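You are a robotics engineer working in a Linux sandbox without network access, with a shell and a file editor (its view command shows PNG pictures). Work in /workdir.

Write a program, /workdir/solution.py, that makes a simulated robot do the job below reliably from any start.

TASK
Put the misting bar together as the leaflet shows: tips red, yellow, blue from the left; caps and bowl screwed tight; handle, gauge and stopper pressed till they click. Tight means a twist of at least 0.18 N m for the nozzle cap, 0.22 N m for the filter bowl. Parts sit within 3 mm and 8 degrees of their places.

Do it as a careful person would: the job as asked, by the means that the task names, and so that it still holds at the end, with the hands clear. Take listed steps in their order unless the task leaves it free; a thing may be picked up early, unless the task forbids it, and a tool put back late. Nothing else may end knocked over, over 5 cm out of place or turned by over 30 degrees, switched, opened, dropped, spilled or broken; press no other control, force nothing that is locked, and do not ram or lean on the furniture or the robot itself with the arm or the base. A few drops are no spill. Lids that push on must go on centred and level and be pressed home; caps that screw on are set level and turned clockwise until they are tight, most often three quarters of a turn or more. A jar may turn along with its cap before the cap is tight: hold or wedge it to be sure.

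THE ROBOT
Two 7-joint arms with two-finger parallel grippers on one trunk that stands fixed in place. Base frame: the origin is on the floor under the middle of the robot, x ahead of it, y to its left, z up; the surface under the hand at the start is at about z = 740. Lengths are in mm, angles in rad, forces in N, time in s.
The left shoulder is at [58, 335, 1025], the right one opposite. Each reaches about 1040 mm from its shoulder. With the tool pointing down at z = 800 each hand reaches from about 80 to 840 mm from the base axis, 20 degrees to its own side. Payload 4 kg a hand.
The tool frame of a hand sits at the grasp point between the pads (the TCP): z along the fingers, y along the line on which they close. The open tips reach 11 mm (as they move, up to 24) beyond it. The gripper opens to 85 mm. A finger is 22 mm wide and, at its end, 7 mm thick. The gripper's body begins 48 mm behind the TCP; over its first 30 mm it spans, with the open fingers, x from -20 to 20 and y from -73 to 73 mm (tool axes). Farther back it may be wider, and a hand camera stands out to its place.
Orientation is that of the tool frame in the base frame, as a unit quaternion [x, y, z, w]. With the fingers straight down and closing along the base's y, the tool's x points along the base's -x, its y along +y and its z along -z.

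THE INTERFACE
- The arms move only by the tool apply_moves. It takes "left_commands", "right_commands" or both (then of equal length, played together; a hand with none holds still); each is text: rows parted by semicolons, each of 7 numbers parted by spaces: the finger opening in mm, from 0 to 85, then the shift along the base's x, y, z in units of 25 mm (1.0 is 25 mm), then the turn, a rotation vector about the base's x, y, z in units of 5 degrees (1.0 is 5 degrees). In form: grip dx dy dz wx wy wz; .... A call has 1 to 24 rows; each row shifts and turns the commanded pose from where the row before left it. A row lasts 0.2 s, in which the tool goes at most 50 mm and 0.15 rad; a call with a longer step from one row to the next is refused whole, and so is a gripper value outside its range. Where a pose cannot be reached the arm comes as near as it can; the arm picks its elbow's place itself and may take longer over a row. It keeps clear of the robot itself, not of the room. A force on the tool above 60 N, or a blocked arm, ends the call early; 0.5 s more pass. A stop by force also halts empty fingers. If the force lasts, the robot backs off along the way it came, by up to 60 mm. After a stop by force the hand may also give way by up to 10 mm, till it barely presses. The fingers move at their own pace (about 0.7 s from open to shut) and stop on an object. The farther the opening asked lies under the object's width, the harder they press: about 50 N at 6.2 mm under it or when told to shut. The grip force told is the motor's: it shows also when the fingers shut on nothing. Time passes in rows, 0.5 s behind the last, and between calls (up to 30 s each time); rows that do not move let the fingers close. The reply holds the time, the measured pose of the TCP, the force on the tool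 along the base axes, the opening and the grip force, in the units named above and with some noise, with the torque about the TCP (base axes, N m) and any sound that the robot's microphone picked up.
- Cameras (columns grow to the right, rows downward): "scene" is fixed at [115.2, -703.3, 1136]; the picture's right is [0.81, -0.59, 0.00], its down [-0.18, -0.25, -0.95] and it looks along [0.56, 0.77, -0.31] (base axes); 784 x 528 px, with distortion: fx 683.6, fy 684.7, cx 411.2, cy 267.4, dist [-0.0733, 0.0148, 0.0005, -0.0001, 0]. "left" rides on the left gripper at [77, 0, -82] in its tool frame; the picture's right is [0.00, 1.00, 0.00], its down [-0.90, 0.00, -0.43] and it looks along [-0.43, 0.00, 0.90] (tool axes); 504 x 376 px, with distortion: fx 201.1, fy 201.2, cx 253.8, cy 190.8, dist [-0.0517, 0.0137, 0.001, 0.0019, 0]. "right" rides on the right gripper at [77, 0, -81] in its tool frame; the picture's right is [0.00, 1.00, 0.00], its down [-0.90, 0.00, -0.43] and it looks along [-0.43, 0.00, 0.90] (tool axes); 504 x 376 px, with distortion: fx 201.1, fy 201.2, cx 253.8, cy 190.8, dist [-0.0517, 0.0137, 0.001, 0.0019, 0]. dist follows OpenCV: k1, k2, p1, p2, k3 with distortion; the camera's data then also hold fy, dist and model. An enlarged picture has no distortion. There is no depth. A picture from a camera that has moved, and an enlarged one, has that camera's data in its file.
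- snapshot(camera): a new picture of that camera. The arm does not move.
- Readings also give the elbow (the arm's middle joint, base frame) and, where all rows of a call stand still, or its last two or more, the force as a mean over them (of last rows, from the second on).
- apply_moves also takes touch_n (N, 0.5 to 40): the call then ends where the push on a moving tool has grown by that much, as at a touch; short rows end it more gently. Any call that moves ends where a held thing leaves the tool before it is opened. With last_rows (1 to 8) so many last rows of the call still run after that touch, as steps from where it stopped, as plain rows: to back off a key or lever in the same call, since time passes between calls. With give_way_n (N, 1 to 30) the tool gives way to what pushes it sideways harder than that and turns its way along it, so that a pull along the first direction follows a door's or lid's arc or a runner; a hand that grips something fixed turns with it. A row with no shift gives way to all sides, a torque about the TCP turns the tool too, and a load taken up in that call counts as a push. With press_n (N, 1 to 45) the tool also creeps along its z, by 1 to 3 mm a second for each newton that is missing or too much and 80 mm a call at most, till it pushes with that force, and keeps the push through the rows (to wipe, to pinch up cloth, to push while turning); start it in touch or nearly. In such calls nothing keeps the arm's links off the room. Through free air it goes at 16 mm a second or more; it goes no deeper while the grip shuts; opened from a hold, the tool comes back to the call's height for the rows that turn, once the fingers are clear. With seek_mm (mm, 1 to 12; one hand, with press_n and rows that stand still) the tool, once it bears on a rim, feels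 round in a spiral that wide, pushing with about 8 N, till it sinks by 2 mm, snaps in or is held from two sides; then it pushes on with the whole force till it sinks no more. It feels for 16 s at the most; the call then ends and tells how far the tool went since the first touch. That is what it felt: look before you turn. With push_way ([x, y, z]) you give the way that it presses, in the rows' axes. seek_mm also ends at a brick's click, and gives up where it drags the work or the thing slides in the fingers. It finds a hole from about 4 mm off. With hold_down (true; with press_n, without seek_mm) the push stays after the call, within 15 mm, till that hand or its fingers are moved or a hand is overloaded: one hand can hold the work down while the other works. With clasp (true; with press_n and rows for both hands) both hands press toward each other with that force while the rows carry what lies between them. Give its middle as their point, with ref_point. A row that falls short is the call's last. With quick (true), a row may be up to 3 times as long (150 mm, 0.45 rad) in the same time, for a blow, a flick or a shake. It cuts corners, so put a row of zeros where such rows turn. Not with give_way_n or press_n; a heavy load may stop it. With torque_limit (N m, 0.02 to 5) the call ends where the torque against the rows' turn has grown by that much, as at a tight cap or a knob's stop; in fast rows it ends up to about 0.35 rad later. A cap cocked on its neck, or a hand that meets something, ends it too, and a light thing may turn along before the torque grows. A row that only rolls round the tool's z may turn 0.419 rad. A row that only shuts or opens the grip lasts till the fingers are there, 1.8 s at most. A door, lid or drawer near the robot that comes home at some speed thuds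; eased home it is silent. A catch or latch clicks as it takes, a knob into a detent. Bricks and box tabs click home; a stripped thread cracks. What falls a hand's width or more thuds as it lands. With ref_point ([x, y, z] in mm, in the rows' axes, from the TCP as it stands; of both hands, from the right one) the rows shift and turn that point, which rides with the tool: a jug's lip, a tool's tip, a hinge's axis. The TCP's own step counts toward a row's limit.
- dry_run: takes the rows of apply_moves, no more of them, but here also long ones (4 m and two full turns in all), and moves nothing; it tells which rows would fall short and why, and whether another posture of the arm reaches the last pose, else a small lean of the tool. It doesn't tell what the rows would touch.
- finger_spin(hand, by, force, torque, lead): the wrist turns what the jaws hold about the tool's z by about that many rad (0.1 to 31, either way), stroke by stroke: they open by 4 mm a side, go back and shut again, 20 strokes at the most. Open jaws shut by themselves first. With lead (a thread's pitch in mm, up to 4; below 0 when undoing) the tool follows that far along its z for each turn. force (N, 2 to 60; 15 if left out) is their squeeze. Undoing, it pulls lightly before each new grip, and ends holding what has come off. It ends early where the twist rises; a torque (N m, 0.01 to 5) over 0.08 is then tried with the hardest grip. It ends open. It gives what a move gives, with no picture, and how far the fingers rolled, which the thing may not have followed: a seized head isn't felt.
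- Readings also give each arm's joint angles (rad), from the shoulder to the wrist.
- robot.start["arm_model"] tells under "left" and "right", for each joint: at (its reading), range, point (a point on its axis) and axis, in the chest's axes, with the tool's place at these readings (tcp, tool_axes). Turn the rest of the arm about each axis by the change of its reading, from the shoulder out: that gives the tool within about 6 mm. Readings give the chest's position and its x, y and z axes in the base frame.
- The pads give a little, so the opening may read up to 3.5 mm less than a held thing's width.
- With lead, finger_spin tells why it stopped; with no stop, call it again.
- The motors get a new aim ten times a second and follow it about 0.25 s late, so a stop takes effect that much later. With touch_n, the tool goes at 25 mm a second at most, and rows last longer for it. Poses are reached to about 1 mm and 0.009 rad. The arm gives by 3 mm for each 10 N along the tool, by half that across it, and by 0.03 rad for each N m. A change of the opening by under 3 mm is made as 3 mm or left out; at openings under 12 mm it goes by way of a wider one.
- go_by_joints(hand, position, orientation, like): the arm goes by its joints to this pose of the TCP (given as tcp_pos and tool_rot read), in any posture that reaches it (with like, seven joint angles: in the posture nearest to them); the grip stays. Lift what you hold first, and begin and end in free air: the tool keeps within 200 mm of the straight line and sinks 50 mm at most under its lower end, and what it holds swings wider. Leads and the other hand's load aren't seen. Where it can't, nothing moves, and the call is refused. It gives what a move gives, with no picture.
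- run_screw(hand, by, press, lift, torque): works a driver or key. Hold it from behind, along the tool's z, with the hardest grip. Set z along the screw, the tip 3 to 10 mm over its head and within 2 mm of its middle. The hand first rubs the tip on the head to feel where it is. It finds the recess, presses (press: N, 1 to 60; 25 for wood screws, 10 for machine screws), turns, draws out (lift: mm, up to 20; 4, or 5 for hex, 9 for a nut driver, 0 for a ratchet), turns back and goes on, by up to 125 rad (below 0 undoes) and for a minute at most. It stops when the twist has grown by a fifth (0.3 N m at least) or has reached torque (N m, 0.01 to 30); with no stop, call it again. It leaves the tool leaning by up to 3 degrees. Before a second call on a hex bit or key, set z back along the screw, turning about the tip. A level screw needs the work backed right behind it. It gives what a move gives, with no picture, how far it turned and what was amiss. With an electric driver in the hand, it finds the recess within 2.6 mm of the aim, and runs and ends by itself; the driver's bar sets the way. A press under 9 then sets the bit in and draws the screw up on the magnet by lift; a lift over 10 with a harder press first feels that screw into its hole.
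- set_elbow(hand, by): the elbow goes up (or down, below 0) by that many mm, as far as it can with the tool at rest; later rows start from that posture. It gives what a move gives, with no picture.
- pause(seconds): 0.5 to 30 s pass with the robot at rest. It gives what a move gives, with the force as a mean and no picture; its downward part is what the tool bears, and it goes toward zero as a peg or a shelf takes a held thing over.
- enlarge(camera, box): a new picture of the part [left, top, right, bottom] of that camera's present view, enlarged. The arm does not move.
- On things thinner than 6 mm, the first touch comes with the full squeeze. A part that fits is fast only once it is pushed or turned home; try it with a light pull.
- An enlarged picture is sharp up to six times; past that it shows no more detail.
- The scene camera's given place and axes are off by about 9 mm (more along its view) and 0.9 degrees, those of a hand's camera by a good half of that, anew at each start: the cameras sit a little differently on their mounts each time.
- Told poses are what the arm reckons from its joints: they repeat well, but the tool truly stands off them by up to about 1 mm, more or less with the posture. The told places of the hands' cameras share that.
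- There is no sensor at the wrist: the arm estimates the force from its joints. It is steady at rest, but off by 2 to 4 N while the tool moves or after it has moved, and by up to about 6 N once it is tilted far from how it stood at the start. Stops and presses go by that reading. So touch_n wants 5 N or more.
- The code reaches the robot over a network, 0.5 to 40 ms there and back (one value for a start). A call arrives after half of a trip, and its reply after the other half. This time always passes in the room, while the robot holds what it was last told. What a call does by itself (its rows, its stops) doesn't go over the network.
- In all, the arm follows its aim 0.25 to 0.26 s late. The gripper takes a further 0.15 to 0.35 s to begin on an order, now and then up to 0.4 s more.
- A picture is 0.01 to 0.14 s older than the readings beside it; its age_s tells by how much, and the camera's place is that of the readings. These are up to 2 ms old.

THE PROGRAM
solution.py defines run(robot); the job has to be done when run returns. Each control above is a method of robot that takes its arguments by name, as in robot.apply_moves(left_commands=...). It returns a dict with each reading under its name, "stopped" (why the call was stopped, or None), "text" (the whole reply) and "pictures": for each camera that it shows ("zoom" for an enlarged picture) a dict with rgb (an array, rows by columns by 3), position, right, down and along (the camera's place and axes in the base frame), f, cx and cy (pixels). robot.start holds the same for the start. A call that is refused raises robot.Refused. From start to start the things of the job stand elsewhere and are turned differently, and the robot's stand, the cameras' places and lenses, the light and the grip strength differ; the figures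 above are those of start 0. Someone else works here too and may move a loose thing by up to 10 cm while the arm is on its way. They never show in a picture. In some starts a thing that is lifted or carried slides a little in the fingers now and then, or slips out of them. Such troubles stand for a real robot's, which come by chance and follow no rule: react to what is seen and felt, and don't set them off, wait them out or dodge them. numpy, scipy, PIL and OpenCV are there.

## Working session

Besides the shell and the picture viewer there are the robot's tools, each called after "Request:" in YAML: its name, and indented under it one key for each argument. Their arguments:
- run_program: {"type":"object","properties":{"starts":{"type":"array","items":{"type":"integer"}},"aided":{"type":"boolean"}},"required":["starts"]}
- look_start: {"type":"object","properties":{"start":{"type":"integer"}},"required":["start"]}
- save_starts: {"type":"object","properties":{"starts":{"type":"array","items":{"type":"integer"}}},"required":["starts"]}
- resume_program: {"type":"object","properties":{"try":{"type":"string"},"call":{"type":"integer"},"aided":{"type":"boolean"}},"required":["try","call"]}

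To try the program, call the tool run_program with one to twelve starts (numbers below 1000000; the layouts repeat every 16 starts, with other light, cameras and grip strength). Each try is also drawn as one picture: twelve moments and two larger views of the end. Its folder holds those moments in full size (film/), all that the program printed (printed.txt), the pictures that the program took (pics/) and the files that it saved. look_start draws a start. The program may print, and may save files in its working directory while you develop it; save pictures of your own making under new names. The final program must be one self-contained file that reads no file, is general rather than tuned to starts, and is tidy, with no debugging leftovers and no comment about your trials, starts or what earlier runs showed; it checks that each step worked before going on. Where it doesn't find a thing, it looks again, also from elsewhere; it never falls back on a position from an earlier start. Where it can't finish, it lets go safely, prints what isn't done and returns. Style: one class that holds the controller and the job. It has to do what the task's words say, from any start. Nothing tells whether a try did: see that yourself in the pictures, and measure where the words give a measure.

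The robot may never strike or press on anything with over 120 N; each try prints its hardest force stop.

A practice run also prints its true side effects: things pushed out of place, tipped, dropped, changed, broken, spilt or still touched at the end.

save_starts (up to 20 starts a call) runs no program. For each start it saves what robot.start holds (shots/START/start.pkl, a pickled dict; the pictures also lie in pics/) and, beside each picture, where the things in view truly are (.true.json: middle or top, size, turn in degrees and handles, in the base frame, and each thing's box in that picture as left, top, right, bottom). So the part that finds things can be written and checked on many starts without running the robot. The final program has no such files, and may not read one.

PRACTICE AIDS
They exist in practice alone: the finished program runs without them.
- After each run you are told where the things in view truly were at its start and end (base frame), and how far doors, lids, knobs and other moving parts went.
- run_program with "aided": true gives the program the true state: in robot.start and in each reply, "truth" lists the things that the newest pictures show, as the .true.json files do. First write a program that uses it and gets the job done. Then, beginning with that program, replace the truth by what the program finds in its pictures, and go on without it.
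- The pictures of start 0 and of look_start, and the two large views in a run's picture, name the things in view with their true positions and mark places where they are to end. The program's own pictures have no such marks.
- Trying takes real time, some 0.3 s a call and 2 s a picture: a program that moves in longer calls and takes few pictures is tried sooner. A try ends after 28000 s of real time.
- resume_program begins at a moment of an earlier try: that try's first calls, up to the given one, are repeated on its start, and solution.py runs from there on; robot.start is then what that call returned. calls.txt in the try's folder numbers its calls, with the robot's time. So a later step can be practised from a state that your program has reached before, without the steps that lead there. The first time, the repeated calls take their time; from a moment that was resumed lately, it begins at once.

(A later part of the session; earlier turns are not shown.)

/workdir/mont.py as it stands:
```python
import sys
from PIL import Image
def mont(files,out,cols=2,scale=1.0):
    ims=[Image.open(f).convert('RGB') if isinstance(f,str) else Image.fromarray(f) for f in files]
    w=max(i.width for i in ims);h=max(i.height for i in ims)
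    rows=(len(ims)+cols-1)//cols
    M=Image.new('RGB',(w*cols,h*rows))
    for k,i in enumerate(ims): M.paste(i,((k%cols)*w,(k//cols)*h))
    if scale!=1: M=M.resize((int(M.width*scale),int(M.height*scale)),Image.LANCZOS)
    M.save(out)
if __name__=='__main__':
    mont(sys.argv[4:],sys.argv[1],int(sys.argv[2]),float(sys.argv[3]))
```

View /workdir/v/a.png

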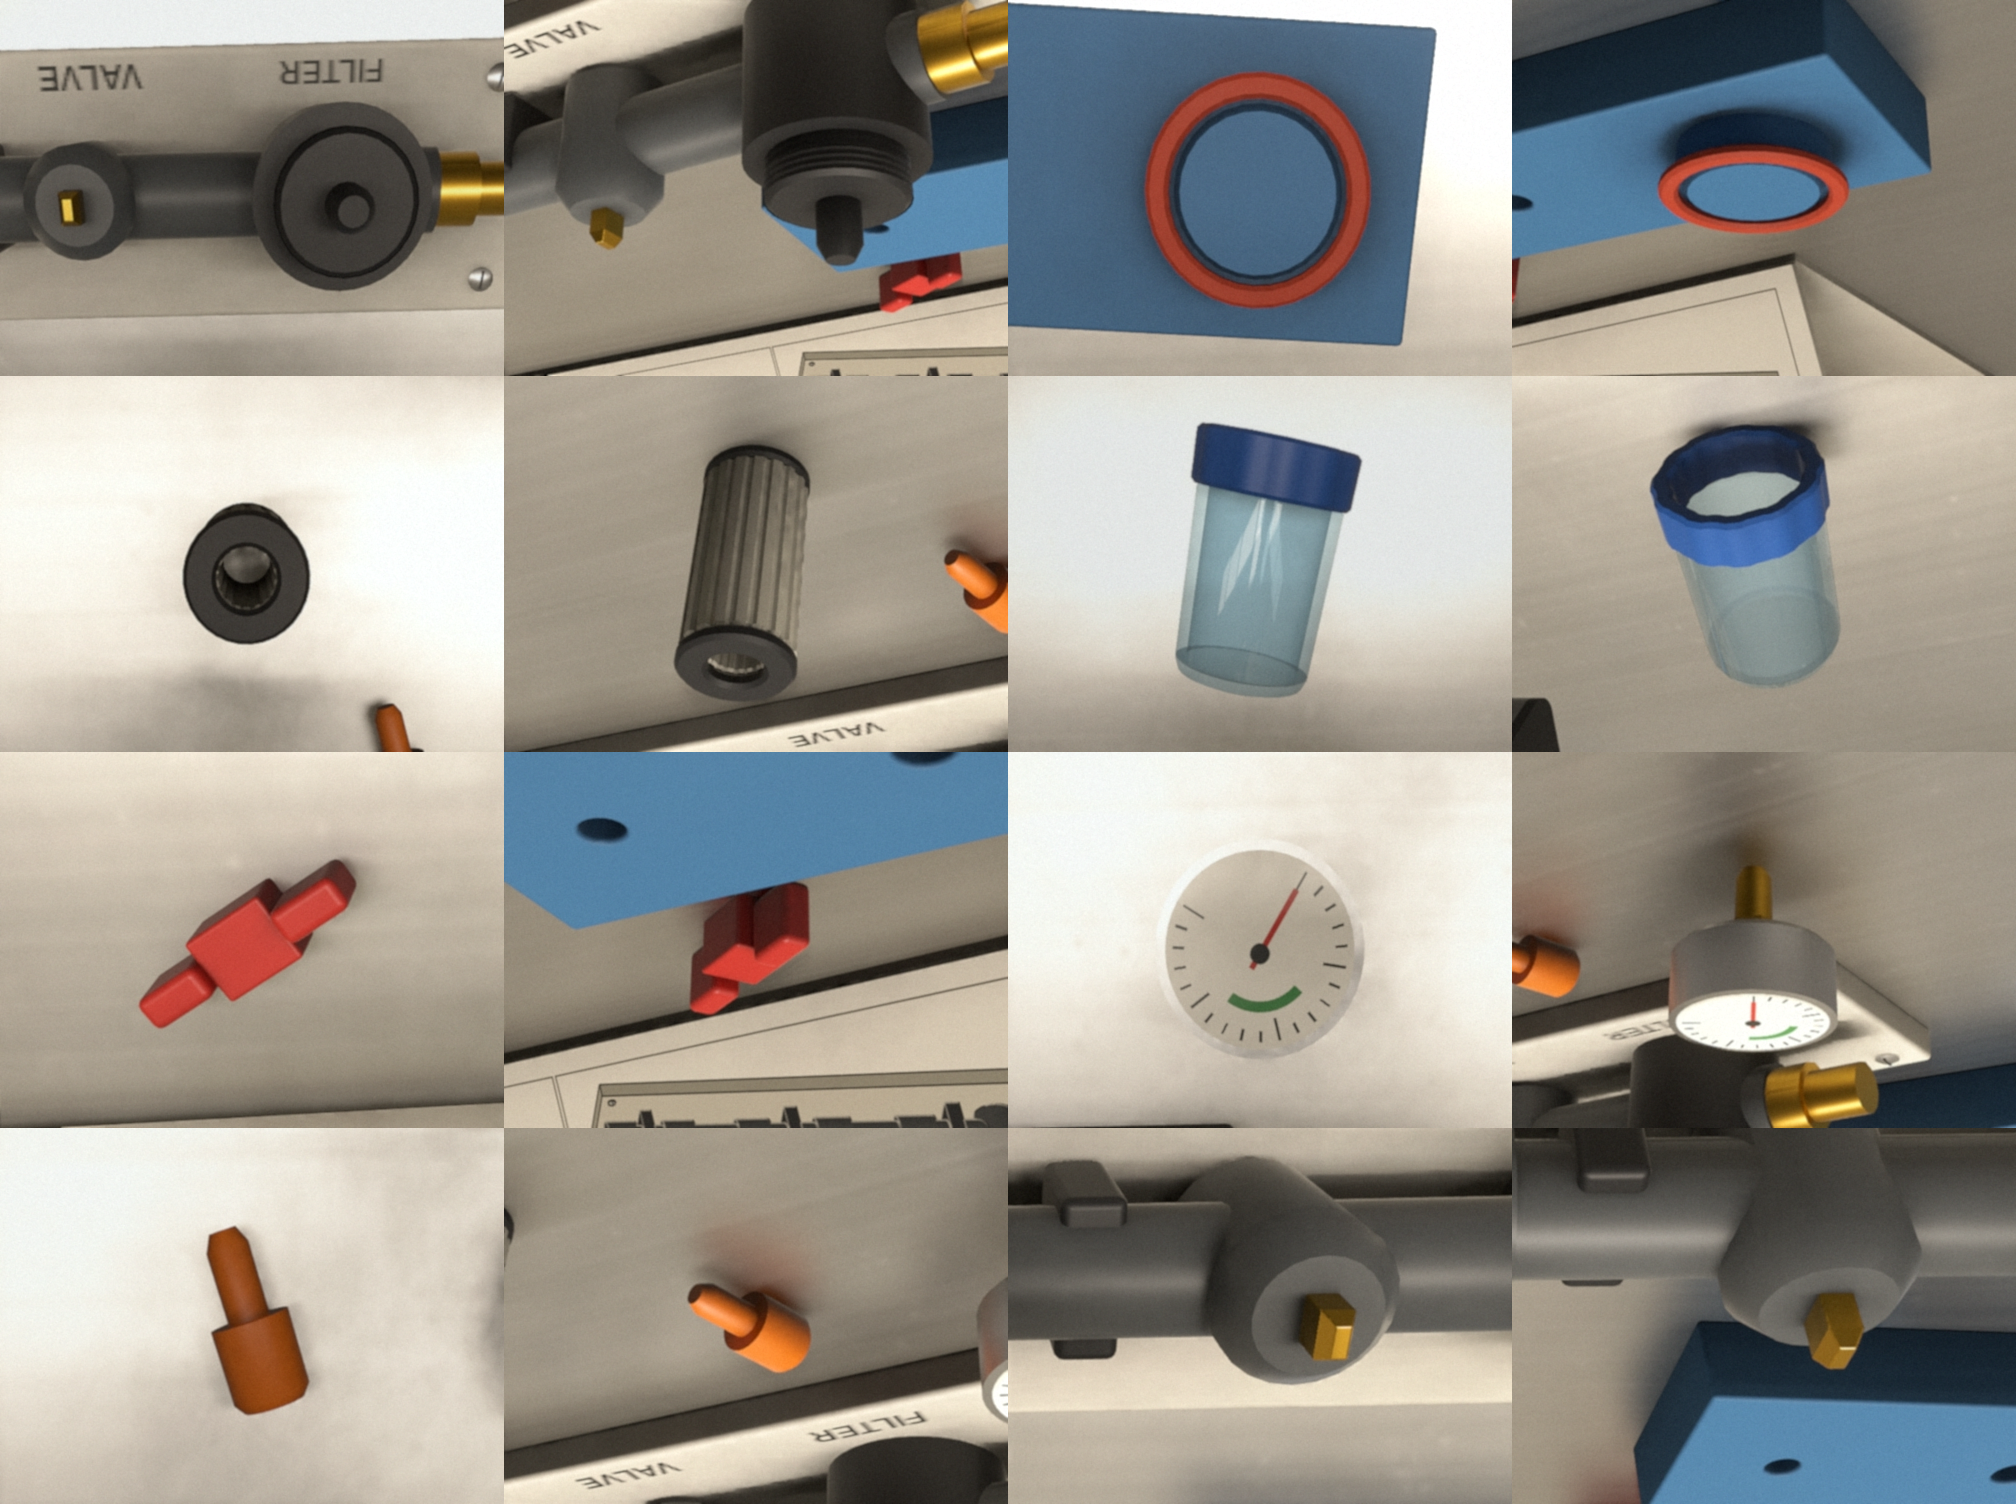

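```bash
cd /workdir; cat > dev/vis0.py <<'EOF'
import numpy as np, cv2, pickle
from types import SimpleNamespace as NS
from scipy.spatial.transform import Rotation as Rot
from scipy.optimize import least_squares
def unit(v): v=np.asarray(v,float); return v/np.maximum(np.linalg.norm(v,axis=-1,keepdims=True),1e-12)
def turn(w): return Rot.from_rotvec(w).as_matrix()
def mkview(p,mount=np.zeros(6)):
    A=np.stack([p['right'],p['down'],p['along']],1); u,_,vt=np.linalg.svd(A); A=u@vt
    return NS(rgb=p['rgb'],eye=p['position']+A@mount[:3],axes=A@turn(mount[3:]),f=np.array([p['f'],p.get('fy',p['f'])]),c=np.array([p['cx'],p['cy']]),dist=np.array(p.get('dist',np.zeros(5)),float),
              img=cv2.GaussianBlur(p['rgb'].astype(np.float32),(0,0),0.8),raw=p)
def project(v,X):
    q=(np.asarray(X,float)-v.eye)@v.axes; n=q[...,:2]/np.maximum(q[...,2:],1e-3)
    if v.dist.any():
        k1,k2,p1,p2,_=v.dist; x,y=n[...,0],n[...,1]; r2=x*x+y*y; k=1+k1*r2+k2*r2*r2
        n=np.stack([x*k+2*p1*x*y+p2*(r2+2*x*x),y*k+p1*(r2+2*y*y)+2*p2*x*y],-1)
    return v.c+v.f*n
def ray(v,uv):
    K=np.array([[v.f[0],0,v.c[0]],[0,v.f[1],v.c[1]],[0,0,1]])
    n=cv2.undistortPoints(np.asarray(uv,float).reshape(-1,1,2),K,v.dist)[:,0]
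    return unit(np.c_[n,np.ones(len(n))]@v.axes.T).reshape(np.shape(uv)[:-1]+(3,))
def atz(v,uv,z):
    d=ray(v,uv); return v.eye+d*((z-v.eye[2])/d[...,2])[...,None]
def load(run,i): return pickle.load(open(f'/workdir/runs/{run}/p{i:03d}.pkl','rb'))
EOF
cat > t4.py <<'EOF'
import sys; sys.path.insert(0,'dev')
from vis0 import *
np.set_printoptions(precision=3,suppress=True,linewidth=150)
run='005_start0'
for hand,ids,X0 in (('right',range(0,24,3),[597,-150,797]),('left',range(36,68,4),[586,133,797])):
    obs=[]
    for i in ids:
        p=load(run,i); v=mkview(p)
        print(i,p['tag'],p['R'].T@(p['position']-p['tcp']),p['R'].T@p['along'],p['age_s'])
        im=v.img; b=(im[...,2]-im[...,0])
        m=(b>18).astype(np.uint8)
        cs,_=cv2.findContours(m,cv2.RETR_EXTERNAL,cv2.CHAIN_APPROX_NONE); c=max(cs,key=cv2.contourArea)[:,0].astype(float)
        obs.append((p,c[::3]))
    def res(x,per=False):
        out=[]
        for p,c in obs:
            v=mkview({**p,'rgb':p['rgb'][:2,:2]},x[:6]); P=atz(v,c,x[8]); d=P[:,:2]-x[6:8]
            r=np.linalg.norm(d,axis=1)-x[9]
            if per:
                A=np.c_[unit(d),np.ones(len(d))]; print(np.linalg.lstsq(A,r,rcond=None)[0])
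            out.append(r)
        return np.concatenate(out+[x[:3]/50,x[3:6]*10])
    s=least_squares(res,np.r_[np.zeros(6),X0,9],x_scale=[1,1,1,.01,.01,.01,1,1,1,1])
    print(hand,s.x[:3],np.degrees(s.x[3:6]),s.x[6:]); res(s.x,True)
EOF
python3 t4.py
```

```text
0 drain [ 77.268   0.646 -83.046] [-0.431  0.     0.903] 0.037
3 drain [ 77.501   0.658 -82.671] [-0.431  0.     0.903] 0.02
6 drain [ 77.284   1.1   -82.9  ] [-0.43  -0.     0.903] 0.034
9 drain [ 77.595   0.693 -82.615] [-0.43   0.001  0.903] 0.043
12 drain [ 77.156   1.045 -82.93 ] [-0.43   0.     0.903] 0.035
15 drain [ 77.283   0.968 -82.639] [-0.431 -0.001  0.902] 0.02
18 drain [ 77.626   0.725 -82.536] [-0.431 -0.001  0.902] 0.04
21 drain [ 77.434   0.8   -83.055] [-0.429 -0.     0.903] 0.041
right [4.858 0.13  2.707] [ 0.388  0.329 -3.043] [ 595.014 -145.222  801.438    8.196]
[ 0.262 -0.015 -0.179]
[-0.024  0.047 -0.054]
[-0.21   0.122  0.097]
[-0.174  0.248 -0.094]
[ 0.095 -0.042 -0.126]
[ 0.007 -0.662  0.385]
[ 0.01   0.239 -0.113]
[-0.046 -0.153  0.249]
36 gauge port [ 77.7   0.4 -80.8] [-0.431 -0.     0.902] 0.026
40 gauge port [ 77.608   0.156 -80.681] [-0.431  0.001  0.902] 0.03
44 gauge port [ 78.064   0.685 -80.696] [-0.432  0.     0.902] 0.036
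48 gauge port [ 77.422   0.205 -80.846] [-0.43   0.     0.903] 0.015
52 gauge port [ 77.215   0.505 -80.69 ] [-0.429  0.001  0.903] 0.019
56 gauge port [ 78.032   0.3   -80.866] [-0.43  -0.     0.903] 0.031
60 gauge port [ 77.434   0.492 -80.803] [-0.43  -0.001  0.903] 0.025
64 gauge port [ 77.753   0.674 -81.024] [-0.429 -0.001  0.904] 0.042
left [0.658 1.336 5.828] [ 0.225  0.408 -0.728] [586.734 138.709 801.923   8.391]
[-0.01  -0.011 -0.207]
[ 0.016 -0.145 -0.092]
[0.048 0.281 0.024]
[ 0.316 -0.015 -0.07 ]
[-0.138 -0.025 -0.033]
[-0.068  0.027  0.484]
[-0.129  0.072 -0.096]
[ 0.025 -0.164  0.118]
```

```bash
cd /workdir; cat >> dev/vis0.py <<'EOF'

def lathe(profile):
    """A turned body from its (radius, height) outline, which runs from the foot outward, up and back in."""
    P=np.array(profile,float); cell=0.1
    lo=P[:,1].min()-1; solid=np.zeros((int((P[:,1].max()+1-lo)/cell)+1,int((P[:,0].max()+1)/cell)+1),np.uint8)
    cv2.fillPoly(solid,[np.round((P-[0,lo])/cell).astype(np.int32)],1)
    d=np.roll(P,-1,0)-P; n=unit(np.c_[d[:,1],-d[:,0]])
    return NS(kind='lathe',P=P,n=n,solid=solid.astype(bool),lo=lo,cell=cell,span=np.hypot(2*P[:,0].max(),np.ptp(P[:,1])))
def inside(s,X):
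    i=((X[...,2]-s.lo)/s.cell+.5).astype(int); j=(np.hypot(X[...,0],X[...,1])/s.cell+.5).astype(int)
    ok=(i>=0)&(i<s.solid.shape[0])&(j<s.solid.shape[1])
    return ok&s.solid[np.where(ok,i,0),np.where(ok,j,0)]
def outline(s,eye,gap=1.0,key=None):
    """returns points, tangents, ids(vertex index, frac, theta)"""
    rho=np.hypot(eye[0],eye[1]); phi=np.arctan2(eye[1],eye[0]); out=[]
    P,n=s.P,s.n
    for k in range(len(P)):
        r,z=P[k]; r1,z1=P[(k+1)%len(P)]
        if r>0.3:
            th=np.linspace(0,2*np.pi,max(12,int(2*np.pi*r/gap)),endpoint=False)
            m=unit(n[k]+n[k-1]); c,sn=np.cos(th),np.sin(th); o=np.ones_like(th)
            out.append(np.c_[r*c,r*sn,z*o,-sn,c,0*o,m[0]*c,m[0]*sn,m[1]*o,k*o,0*o,th])
        if n[k,0]>0.05 and rho>1e-6:
            cs=(r*n[k,0]-n[k,1]*(eye[2]-z))/(rho*n[k,0]); L=np.hypot(r1-r,z1-z)
            if abs(cs)<1 and L>gap*.7:
                t=(np.arange(max(1,int(L/gap)))+.5)/max(1,int(L/gap)); o=np.ones_like(t)
                for th in (phi+np.arccos(cs),phi-np.arccos(cs)):
                    c,sn=np.cos(th),np.sin(th); rr=r+t*(r1-r)
                    out.append(np.c_[rr*c,rr*sn,z+t*(z1-z),(r1-r)/L*c*o,(r1-r)/L*sn*o,(z1-z)/L*o,n[k,0]*c*o,n[k,0]*sn*o,n[k,1]*o,k*o,t,th*o])
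    E=np.concatenate(out); X=E[:,:3]; S=X+0.25*E[:,6:9]
    steps=s.span*np.linspace(0.1,1,36)**2
    hid=inside(s,S[:,None]+unit(eye-S)[:,None]*steps[:,None]).any(1)
    E=E[~hid]
    return E[:,:3],E[:,3:6],E[:,9:]
def edges(v,uv,nrm,reach,floor=2.5):
    """nearest strong edge along each normal: offset, strength"""
    t=np.arange(-reach-2,reach+2.1,1.0,dtype=np.float32); tan=nrm[:,::-1]*[1,-1]
    prof=0
    for a in (-1.5,0,1.5):
        g=(uv+a*tan)[:,None]+nrm[:,None]*t[None,:,None]
        prof=prof+cv2.remap(v.img,g[...,0].astype(np.float32),g[...,1].astype(np.float32),cv2.INTER_LINEAR,borderMode=cv2.BORDER_REPLICATE)/3
    G=np.linalg.norm(prof[:,2:]-prof[:,:-2],axis=2)/2
    peak=(G[:,1:-1]>=G[:,:-2])&(G[:,1:-1]>G[:,2:])&(G[:,1:-1]>floor)
    tt=t[2:-2]
    sc=np.where(peak,np.sqrt(np.minimum(G[:,1:-1],40))*np.exp(-(tt/(0.8*reach))**2),0)
    j=sc.argmax(1); i=np.arange(len(j)); a,b,c=G[i,j],G[i,j+1],G[i,j+2]
    off=tt[j]+0.5*(a-c)/np.minimum(a-2*b+c,-1e-6)
    ok=sc[i,j]>0
    return np.where(ok,off,0),np.where(ok,b,0)
def match(v,s,R,t,reach,gap=1.0):
    X,T,ids=outline(s,R.T@(v.eye-t),gap); W=X@R.T+t
    uv=project(v,W); tv=project(v,W+0.1*T@R.T)-uv; nrm=unit(tv[:,::-1]*[1,-1])
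    h,w=v.img.shape[:2]; ok=(uv>3).all(1)&(uv[:,0]<w-4)&(uv[:,1]<h-4)
    X,uv,nrm,ids=X[ok],uv[ok],nrm[ok],ids[ok]
    if len(X)==0: return X,uv,nrm,np.zeros(0),ids
    off,st=edges(v,uv,nrm,reach)
    return X,uv+nrm*off[:,None],nrm,st,ids
def draw(v,items,scale=1,col=(0,255,0)):
    im=cv2.resize(v.rgb,None,fx=scale,fy=scale,interpolation=cv2.INTER_CUBIC)
    for s,R,t in items:
        X,T,_=outline(s,R.T@(v.eye-t),0.8)
        for u in (project(v,X@R.T+t)+.5)*scale-.5:
            if 0<=u[0]<im.shape[1]-1 and 0<=u[1]<im.shape[0]-1: cv2.circle(im,(int(u[0]*16),int(u[1]*16)),12,col,-1,cv2.LINE_AA,4)
    return im
def axisframe(a):
    a=unit(a); x=unit(np.cross([0,1,0] if abs(a[1])<.9 else [1,0,0],a)); return np.stack([x,np.cross(a,x),a],1)
def devfit(build,x0,sig,reaches=(10,6,4,3,2.5,2.5)):
    """build(x)-> list of (raw picture, mount, profile, R, t)"""
    x=np.array(x0,float); x0=x.copy(); sig=np.array(sig,float); cache={}
    for reach in reaches:
        M=[]
        for p,m,prof,R,t in build(x):
            v=mkview(p,m); X,uv,nrm,st,ids=match(v,lathe(prof),R,t,reach); k=st>0
            M.append((uv[k],nrm[k],ids[k],np.sqrt(np.minimum(st[k],15)/15),len(k)))
        def res(x):
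            out=[]
            for (p,m,prof,R,t),(uv,nrm,ids,w,_) in zip(build(x),M):
                v=mkview({**p,'rgb':p['rgb'][:2,:2]},m); P=np.array(prof,float); k=ids[:,0].astype(int)
                q=P[k]+ids[:,1:2]*(P[(k+1)%len(P)]-P[k]); X=np.c_[q[:,0]*np.cos(ids[:,2]),q[:,0]*np.sin(ids[:,2]),q[:,1]]
                out.append(w*((project(v,X@R.T+t)-uv)*nrm).sum(1))
            return np.concatenate(out)
        for it in range(3):
            r=res(x); J=np.stack([(res(x+np.eye(len(x))[i]*1e-3*min(sig[i],1))-r)/(1e-3*min(sig[i],1)) for i in range(len(x))],1)
            w=1/(1+(r/(reach*.3))**2)/9
            H=J.T@(J*w[:,None])+np.diag(1/sig**2)
            x=x-np.linalg.solve(H,J.T@(w*r)+(x-x0)/sig**2)
    print('rms',np.sqrt(np.mean(r**2)).round(2),'med',np.median(abs(r)).round(2),'found',[round(len(m[0])/max(m[4],1),2) for m in M])
    return x,np.sqrt(np.diag(np.linalg.inv(H)))
EOF
cat > t5.py <<'EOF'
import sys; sys.path.insert(0,'dev')
from vis0 import *
from mont import mont
np.set_printoptions(precision=2,suppress=True,linewidth=150)
run='005_start0'; I=np.eye(3)
def ring(q): return [(q[2],-4),(q[0],-4),(q[0],-q[3]),(q[1],0),(q[2],0)]
def port(q): return [(q[2],-12),(q[0],-12),(q[0],-q[3]),(q[1],0),(q[2],0)]
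for hand,A,B,X0,X1,m0 in (('right',range(0,24,3),range(1,24,3),[595,-145.2,801.5],[593.5,-100.3,804],[4.8,.1,2.7,.4,.3,-.5]),('left',range(36,68,4),range(37,68,4),[586.7,138.7,802],[588.4,80.5,804],[.66,1.3,5.8,.2,.4,-.7])):
    PA=[load(run,i) for i in A];PB=[load(run,i) for i in B]
    def build(x):
        m=np.r_[x[:3],np.radians(x[3:6])]
        return [(p,m,ring(x[12:16]),I,x[6:9]) for p in PA]+[(p,m,port(x[16:20]),I,x[9:12]) for p in PB]
    x0=np.r_[m0,X0,X1,8.3,6.9,4.2,1.2,11,9.7,6.2,1.2]
    ims=[draw(mkview(p,m),[(lathe(pr),R,t)]) for p,m,pr,R,t in build(x0)]
    mont(ims[:3]+ims[8:],f'v/{hand}0.png',4,.8)
    x,sd=devfit(build,x0,[5]*3+[1]*3+[10]*6+[.01]*8,(20,15,10,6))
    x,sd=devfit(build,x,[5]*3+[1]*3+[10]*6+[.5]*8,(5,4,3,3))
    print(hand,x,sd,sep='\n')
    ims=[draw(mkview(p,m),[(lathe(pr),R,t)]) for p,m,pr,R,t in build(x)]
    mont(ims[:2]+ims[5:7]+ims[8:],f'v/{hand}.png',4,1)
EOF
time python3 t5.py
```

```text
rms 2.34 med 1.56 found [1.0, 1.0, 1.0, 1.0, 1.0, 0.97, 1.0, 1.0, 0.3, 0.41, 0.31, 0.16, 0.25, 0.42, 0.47, 0.45]
rms 1.49 med 1.04 found [0.9, 0.93, 0.98, 0.89, 0.97, 0.76, 0.94, 0.99, 0.19, 0.27, 0.23, 0.09, 0.16, 0.29, 0.28, 0.3]
right
[   4.58    0.5     7.12    0.45    0.36    0.33  595.39 -145.39  802.74  594.61 -102.24  804.99    8.07    6.98    4.21    1.61   11.05    9.61
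    6.32    1.11]
[0.12 0.13 1.24 0.04 0.04 0.48 0.06 0.06 0.13 0.39 0.36 0.26 0.07 0.07 0.06 0.13 0.11 0.12 0.12 0.2 ]
rms 2.42 med 1.59 found [0.93, 0.92, 0.97, 0.93, 0.91, 0.95, 1.0, 0.97, 0.29, 0.42, 0.41, 0.14, 0.27, 0.25, 0.45, 0.47]
rms 1.46 med 1.01 found [0.88, 0.83, 0.89, 0.84, 0.89, 0.79, 0.97, 0.98, 0.17, 0.29, 0.27, 0.1, 0.14, 0.17, 0.28, 0.33]
left
[  0.68   1.31  10.77   0.22   0.39   1.28 587.02 138.53 803.06 586.3   82.48 803.61   8.1    7.22   4.72   1.23  11.14   9.64   6.18   1.33]
[0.11 0.12 1.05 0.04 0.04 0.42 0.06 0.06 0.13 0.35 0.33 0.27 0.06 0.06 0.06 0.12 0.1  0.11 0.11 0.22]
real	0m5.891s
user	0m6.135s
sys	0m0.076s
```

View /workdir/v/right.png

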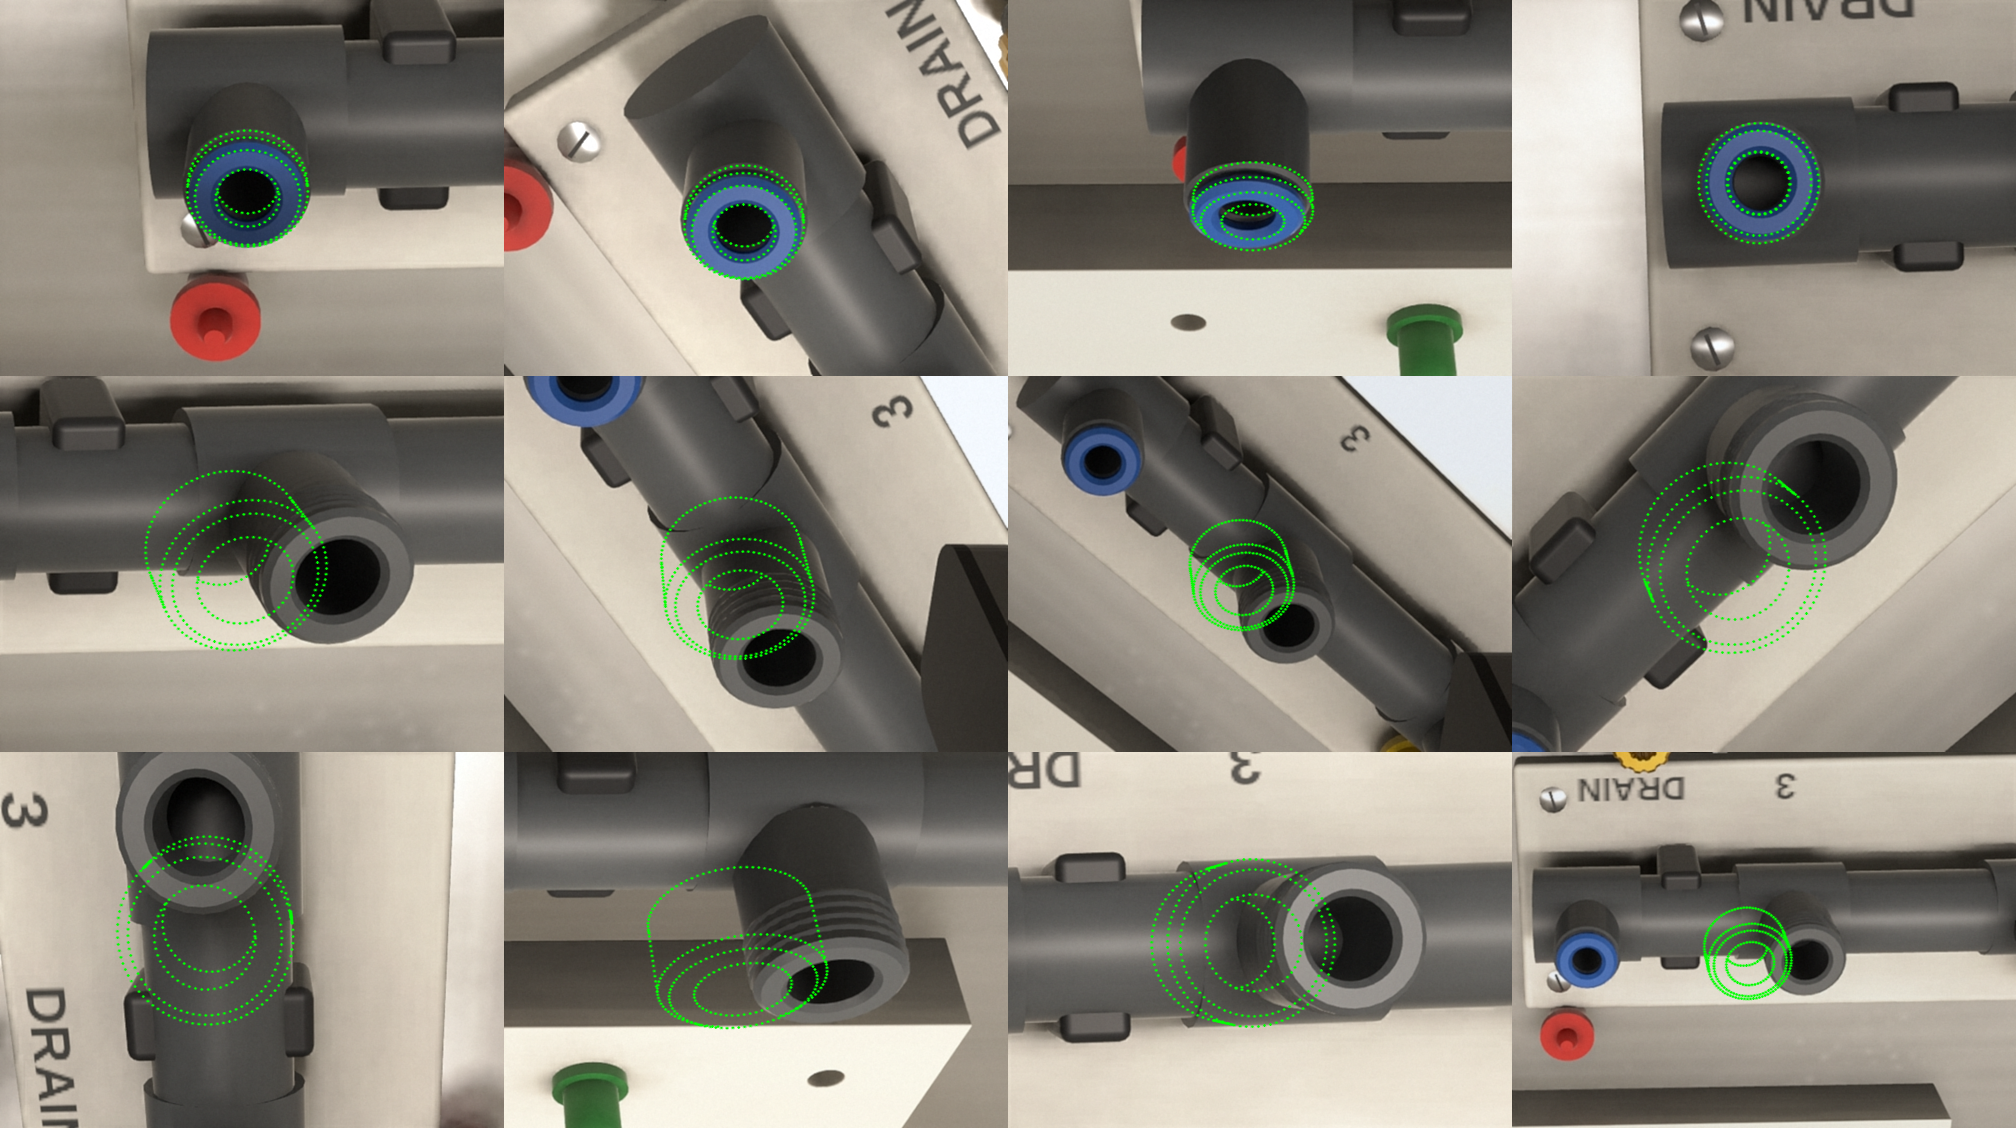

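```bash
cd /workdir; python3 - <<'EOF'
s=open('dev/vis0.py').read()
s=s.replace("img=cv2.GaussianBlur(p['rgb'].astype(np.float32),(0,0),0.8)","img=cv2.GaussianBlur(20*np.sqrt(p['rgb'].astype(np.float32)+10),(0,0),0.9)").replace("floor=2.5","floor=2.0")
s+='''
def shift(v,s,R,t,reach=60):
    X,T,ids=outline(s,R.T@(v.eye-t),1.0); W=X@R.T+t
    uv=project(v,W); tv=project(v,W+0.1*T@R.T)-uv; nrm=unit(tv[:,::-1]*[1,-1])
    b=cv2.GaussianBlur(v.img,(0,0),1.2); gx,gy=cv2.Sobel(b,-1,1,0)/8,cv2.Sobel(b,-1,0,1)/8
    pad=reach+1; sc=0; h,w=gx.shape[:2]
    G=[np.pad(np.sqrt(np.minimum(np.linalg.norm(gx*np.cos(a)+gy*np.sin(a),axis=2),10)),pad) for a in np.arange(8)*np.pi/8]
    k=np.round(np.arctan2(nrm[:,1],nrm[:,0])/(np.pi/8)).astype(int)%8
    for (x,y),kk in zip(np.round(uv).astype(int),k):
        if 0<=x<w and 0<=y<h: sc=sc+G[kk][y+1:y+2*pad,x+1:x+2*pad]
    y,x=np.unravel_index(np.argmax(sc),sc.shape)
    return project(v,t)+[x-reach,y-reach]
def tri(vs,uvs):
    A=np.zeros((3,3));b=np.zeros(3)
    for v,u in zip(vs,uvs):
        d=ray(v,u); M=np.eye(3)-np.outer(d,d); A+=M; b+=M@v.eye
    return np.linalg.solve(A,b)
'''
open('dev/vis0.py','w').write(s)
s=open('t5.py').read()
s=s.replace("[593.5,-100.3,804]","[593.5,-90,805]").replace("[588.4,80.5,804]","[588.4,78,805]").replace("[4.8,.1,2.7,","[4.6,.4,5.5,").replace("[.66,1.3,5.8,","[.66,1.3,8,").replace(",801.5]",",802.7]").replace(",802]",",803]")
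s=s.replace("    def build","    vs=[mkview(p,np.r_[m0[:3],np.radians(m0[3:])]) for p in PB]; X1=tri(vs,[shift(v,lathe(port([11,9.7,6.2,1.2])),I,np.array(X1)) for v in vs]); print(X1)\n    def build").replace("(20,15,10,6)","(10,6,4)")
s=s.replace("def ring(q): return [(q[2],-4),(q[0],-4),","def ring(q): return [(q[2],-2.5),(q[0],-2.5),")
open('t5.py','w').write(s)
EOF
time python3 t5.py
```

```text
[593.33 -89.01 804.9 ]
rms 1.8 med 1.18 found [0.9, 0.93, 1.0, 0.98, 0.97, 0.82, 1.0, 0.99, 0.8, 0.85, 0.91, 0.75, 0.86, 0.7, 0.82, 0.82]
rms 1.39 med 0.98 found [0.83, 0.98, 1.0, 0.95, 0.99, 0.74, 1.0, 0.99, 0.73, 0.86, 0.93, 0.72, 0.83, 0.62, 0.73, 0.9]
right
[   5.13    0.79   -5.24    0.45    0.33    1.31  595.34 -144.78  802.86  594.83  -85.17  806.69    8.49    7.46    4.12    1.18   11.18   10.1
    6.51    1.72]
[0.11 0.1  0.74 0.03 0.04 0.26 0.05 0.05 0.11 0.28 0.27 0.16 0.04 0.05 0.05 0.13 0.06 0.05 0.05 0.13]
[588.81  69.48 803.66]
rms 1.9 med 1.28 found [0.93, 0.89, 0.97, 0.85, 0.94, 0.95, 0.97, 0.99, 0.71, 0.69, 0.73, 0.73, 0.95, 0.69, 0.81, 0.75]
rms 1.37 med 0.85 found [0.95, 0.94, 0.95, 0.89, 0.97, 0.85, 1.0, 0.99, 0.64, 0.65, 0.68, 0.66, 0.87, 0.67, 0.72, 0.65]
left
[  0.59   1.59   3.92   0.28   0.42  -0.4  586.77 138.72 803.42 588.88  67.42 803.92   8.31   7.33   4.89   1.08  11.02   9.92   6.07   1.44]
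[0.1  0.1  0.75 0.03 0.03 0.21 0.04 0.04 0.1  0.22 0.3  0.16 0.04 0.05 0.05 0.11 0.06 0.06 0.05 0.12]
real	0m6.852s
user	0m8.435s
sys	0m0.207s
```

View /workdir/v/left.png

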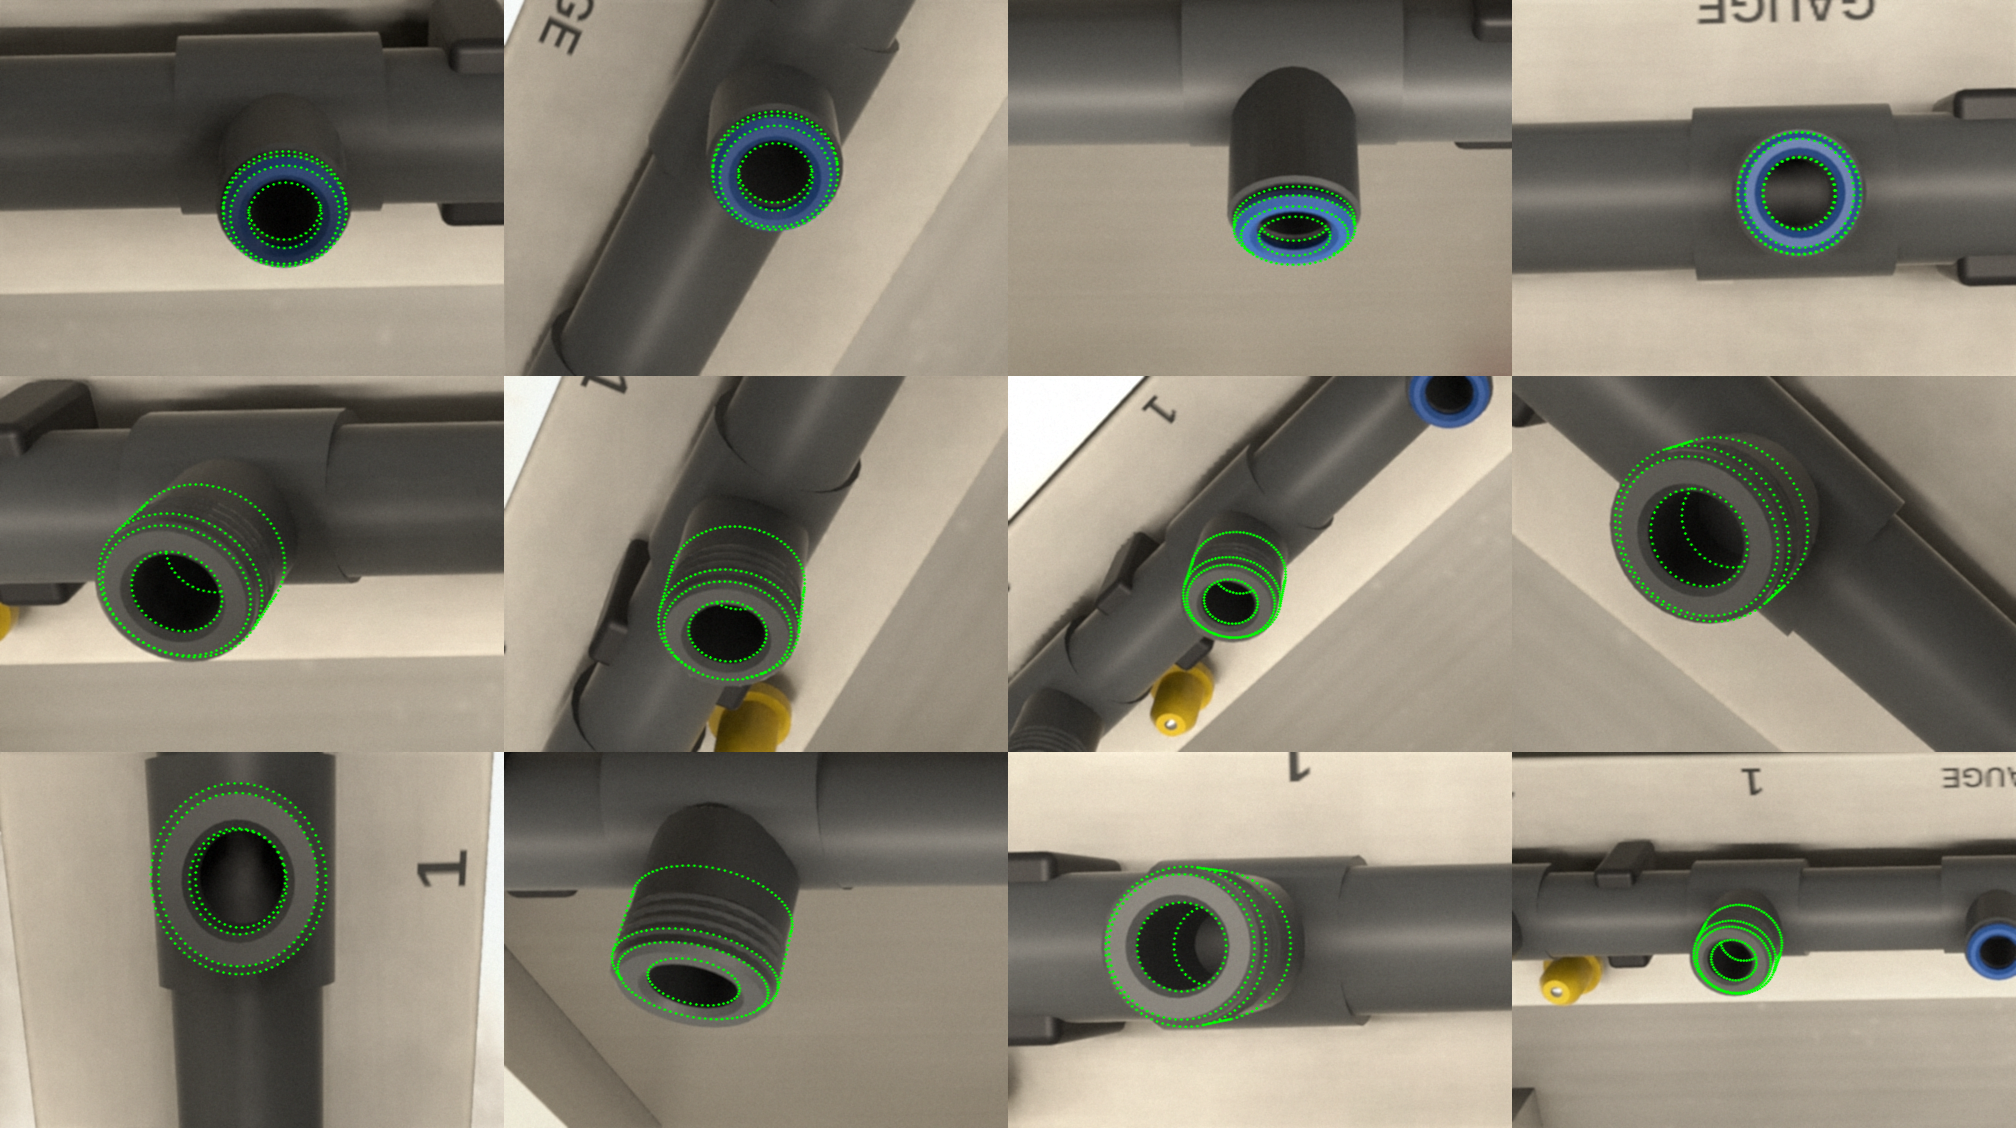

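```bash
cd /workdir; python3 - <<'EOF'
s=open('dev/vis0.py').read()
s=s.replace("def lathe(profile):","def lathe(profile,hide=None):")
s=s.replace("P=np.array(profile,float); cell=0.1","P=np.array([q[:2] for q in profile],float); cell=0.1; show=[len(q)<3 for q in profile]")
s=s.replace("NS(kind='lathe',P=P,","NS(kind='lathe',show=show,P=P,").replace("if r>0.3:","if r>0.3 and s.show[k]:").replace("P=np.array(prof,float); k=","P=np.array([q[:2] for q in prof],float); k=")
open('dev/vis0.py','w').write(s)
EOF
cat > t6.py <<'EOF'
import sys; sys.path.insert(0,'dev')
from vis0 import *
from mont import mont
run='005_start0'
ims=[]
for i in (18,19,15,16,60,61,56,57):
    p=load(run,i); c=(330,190) if i in(19,) else (330,210) if i==16 else (190,200) if i in (61,57) else (270,200)
    im=p['rgb'][c[1]-100:c[1]+100,c[0]-110:c[0]+110].astype(float)
    im=(np.clip(im/200,0,1)**.6*255).astype(np.uint8)
    ims.append(cv2.resize(im,None,fx=2.2,fy=2.2,interpolation=cv2.INTER_CUBIC))
mont(ims,'v/a.png',4)
EOF
python3 t6.py
```

```text
(no output)
```

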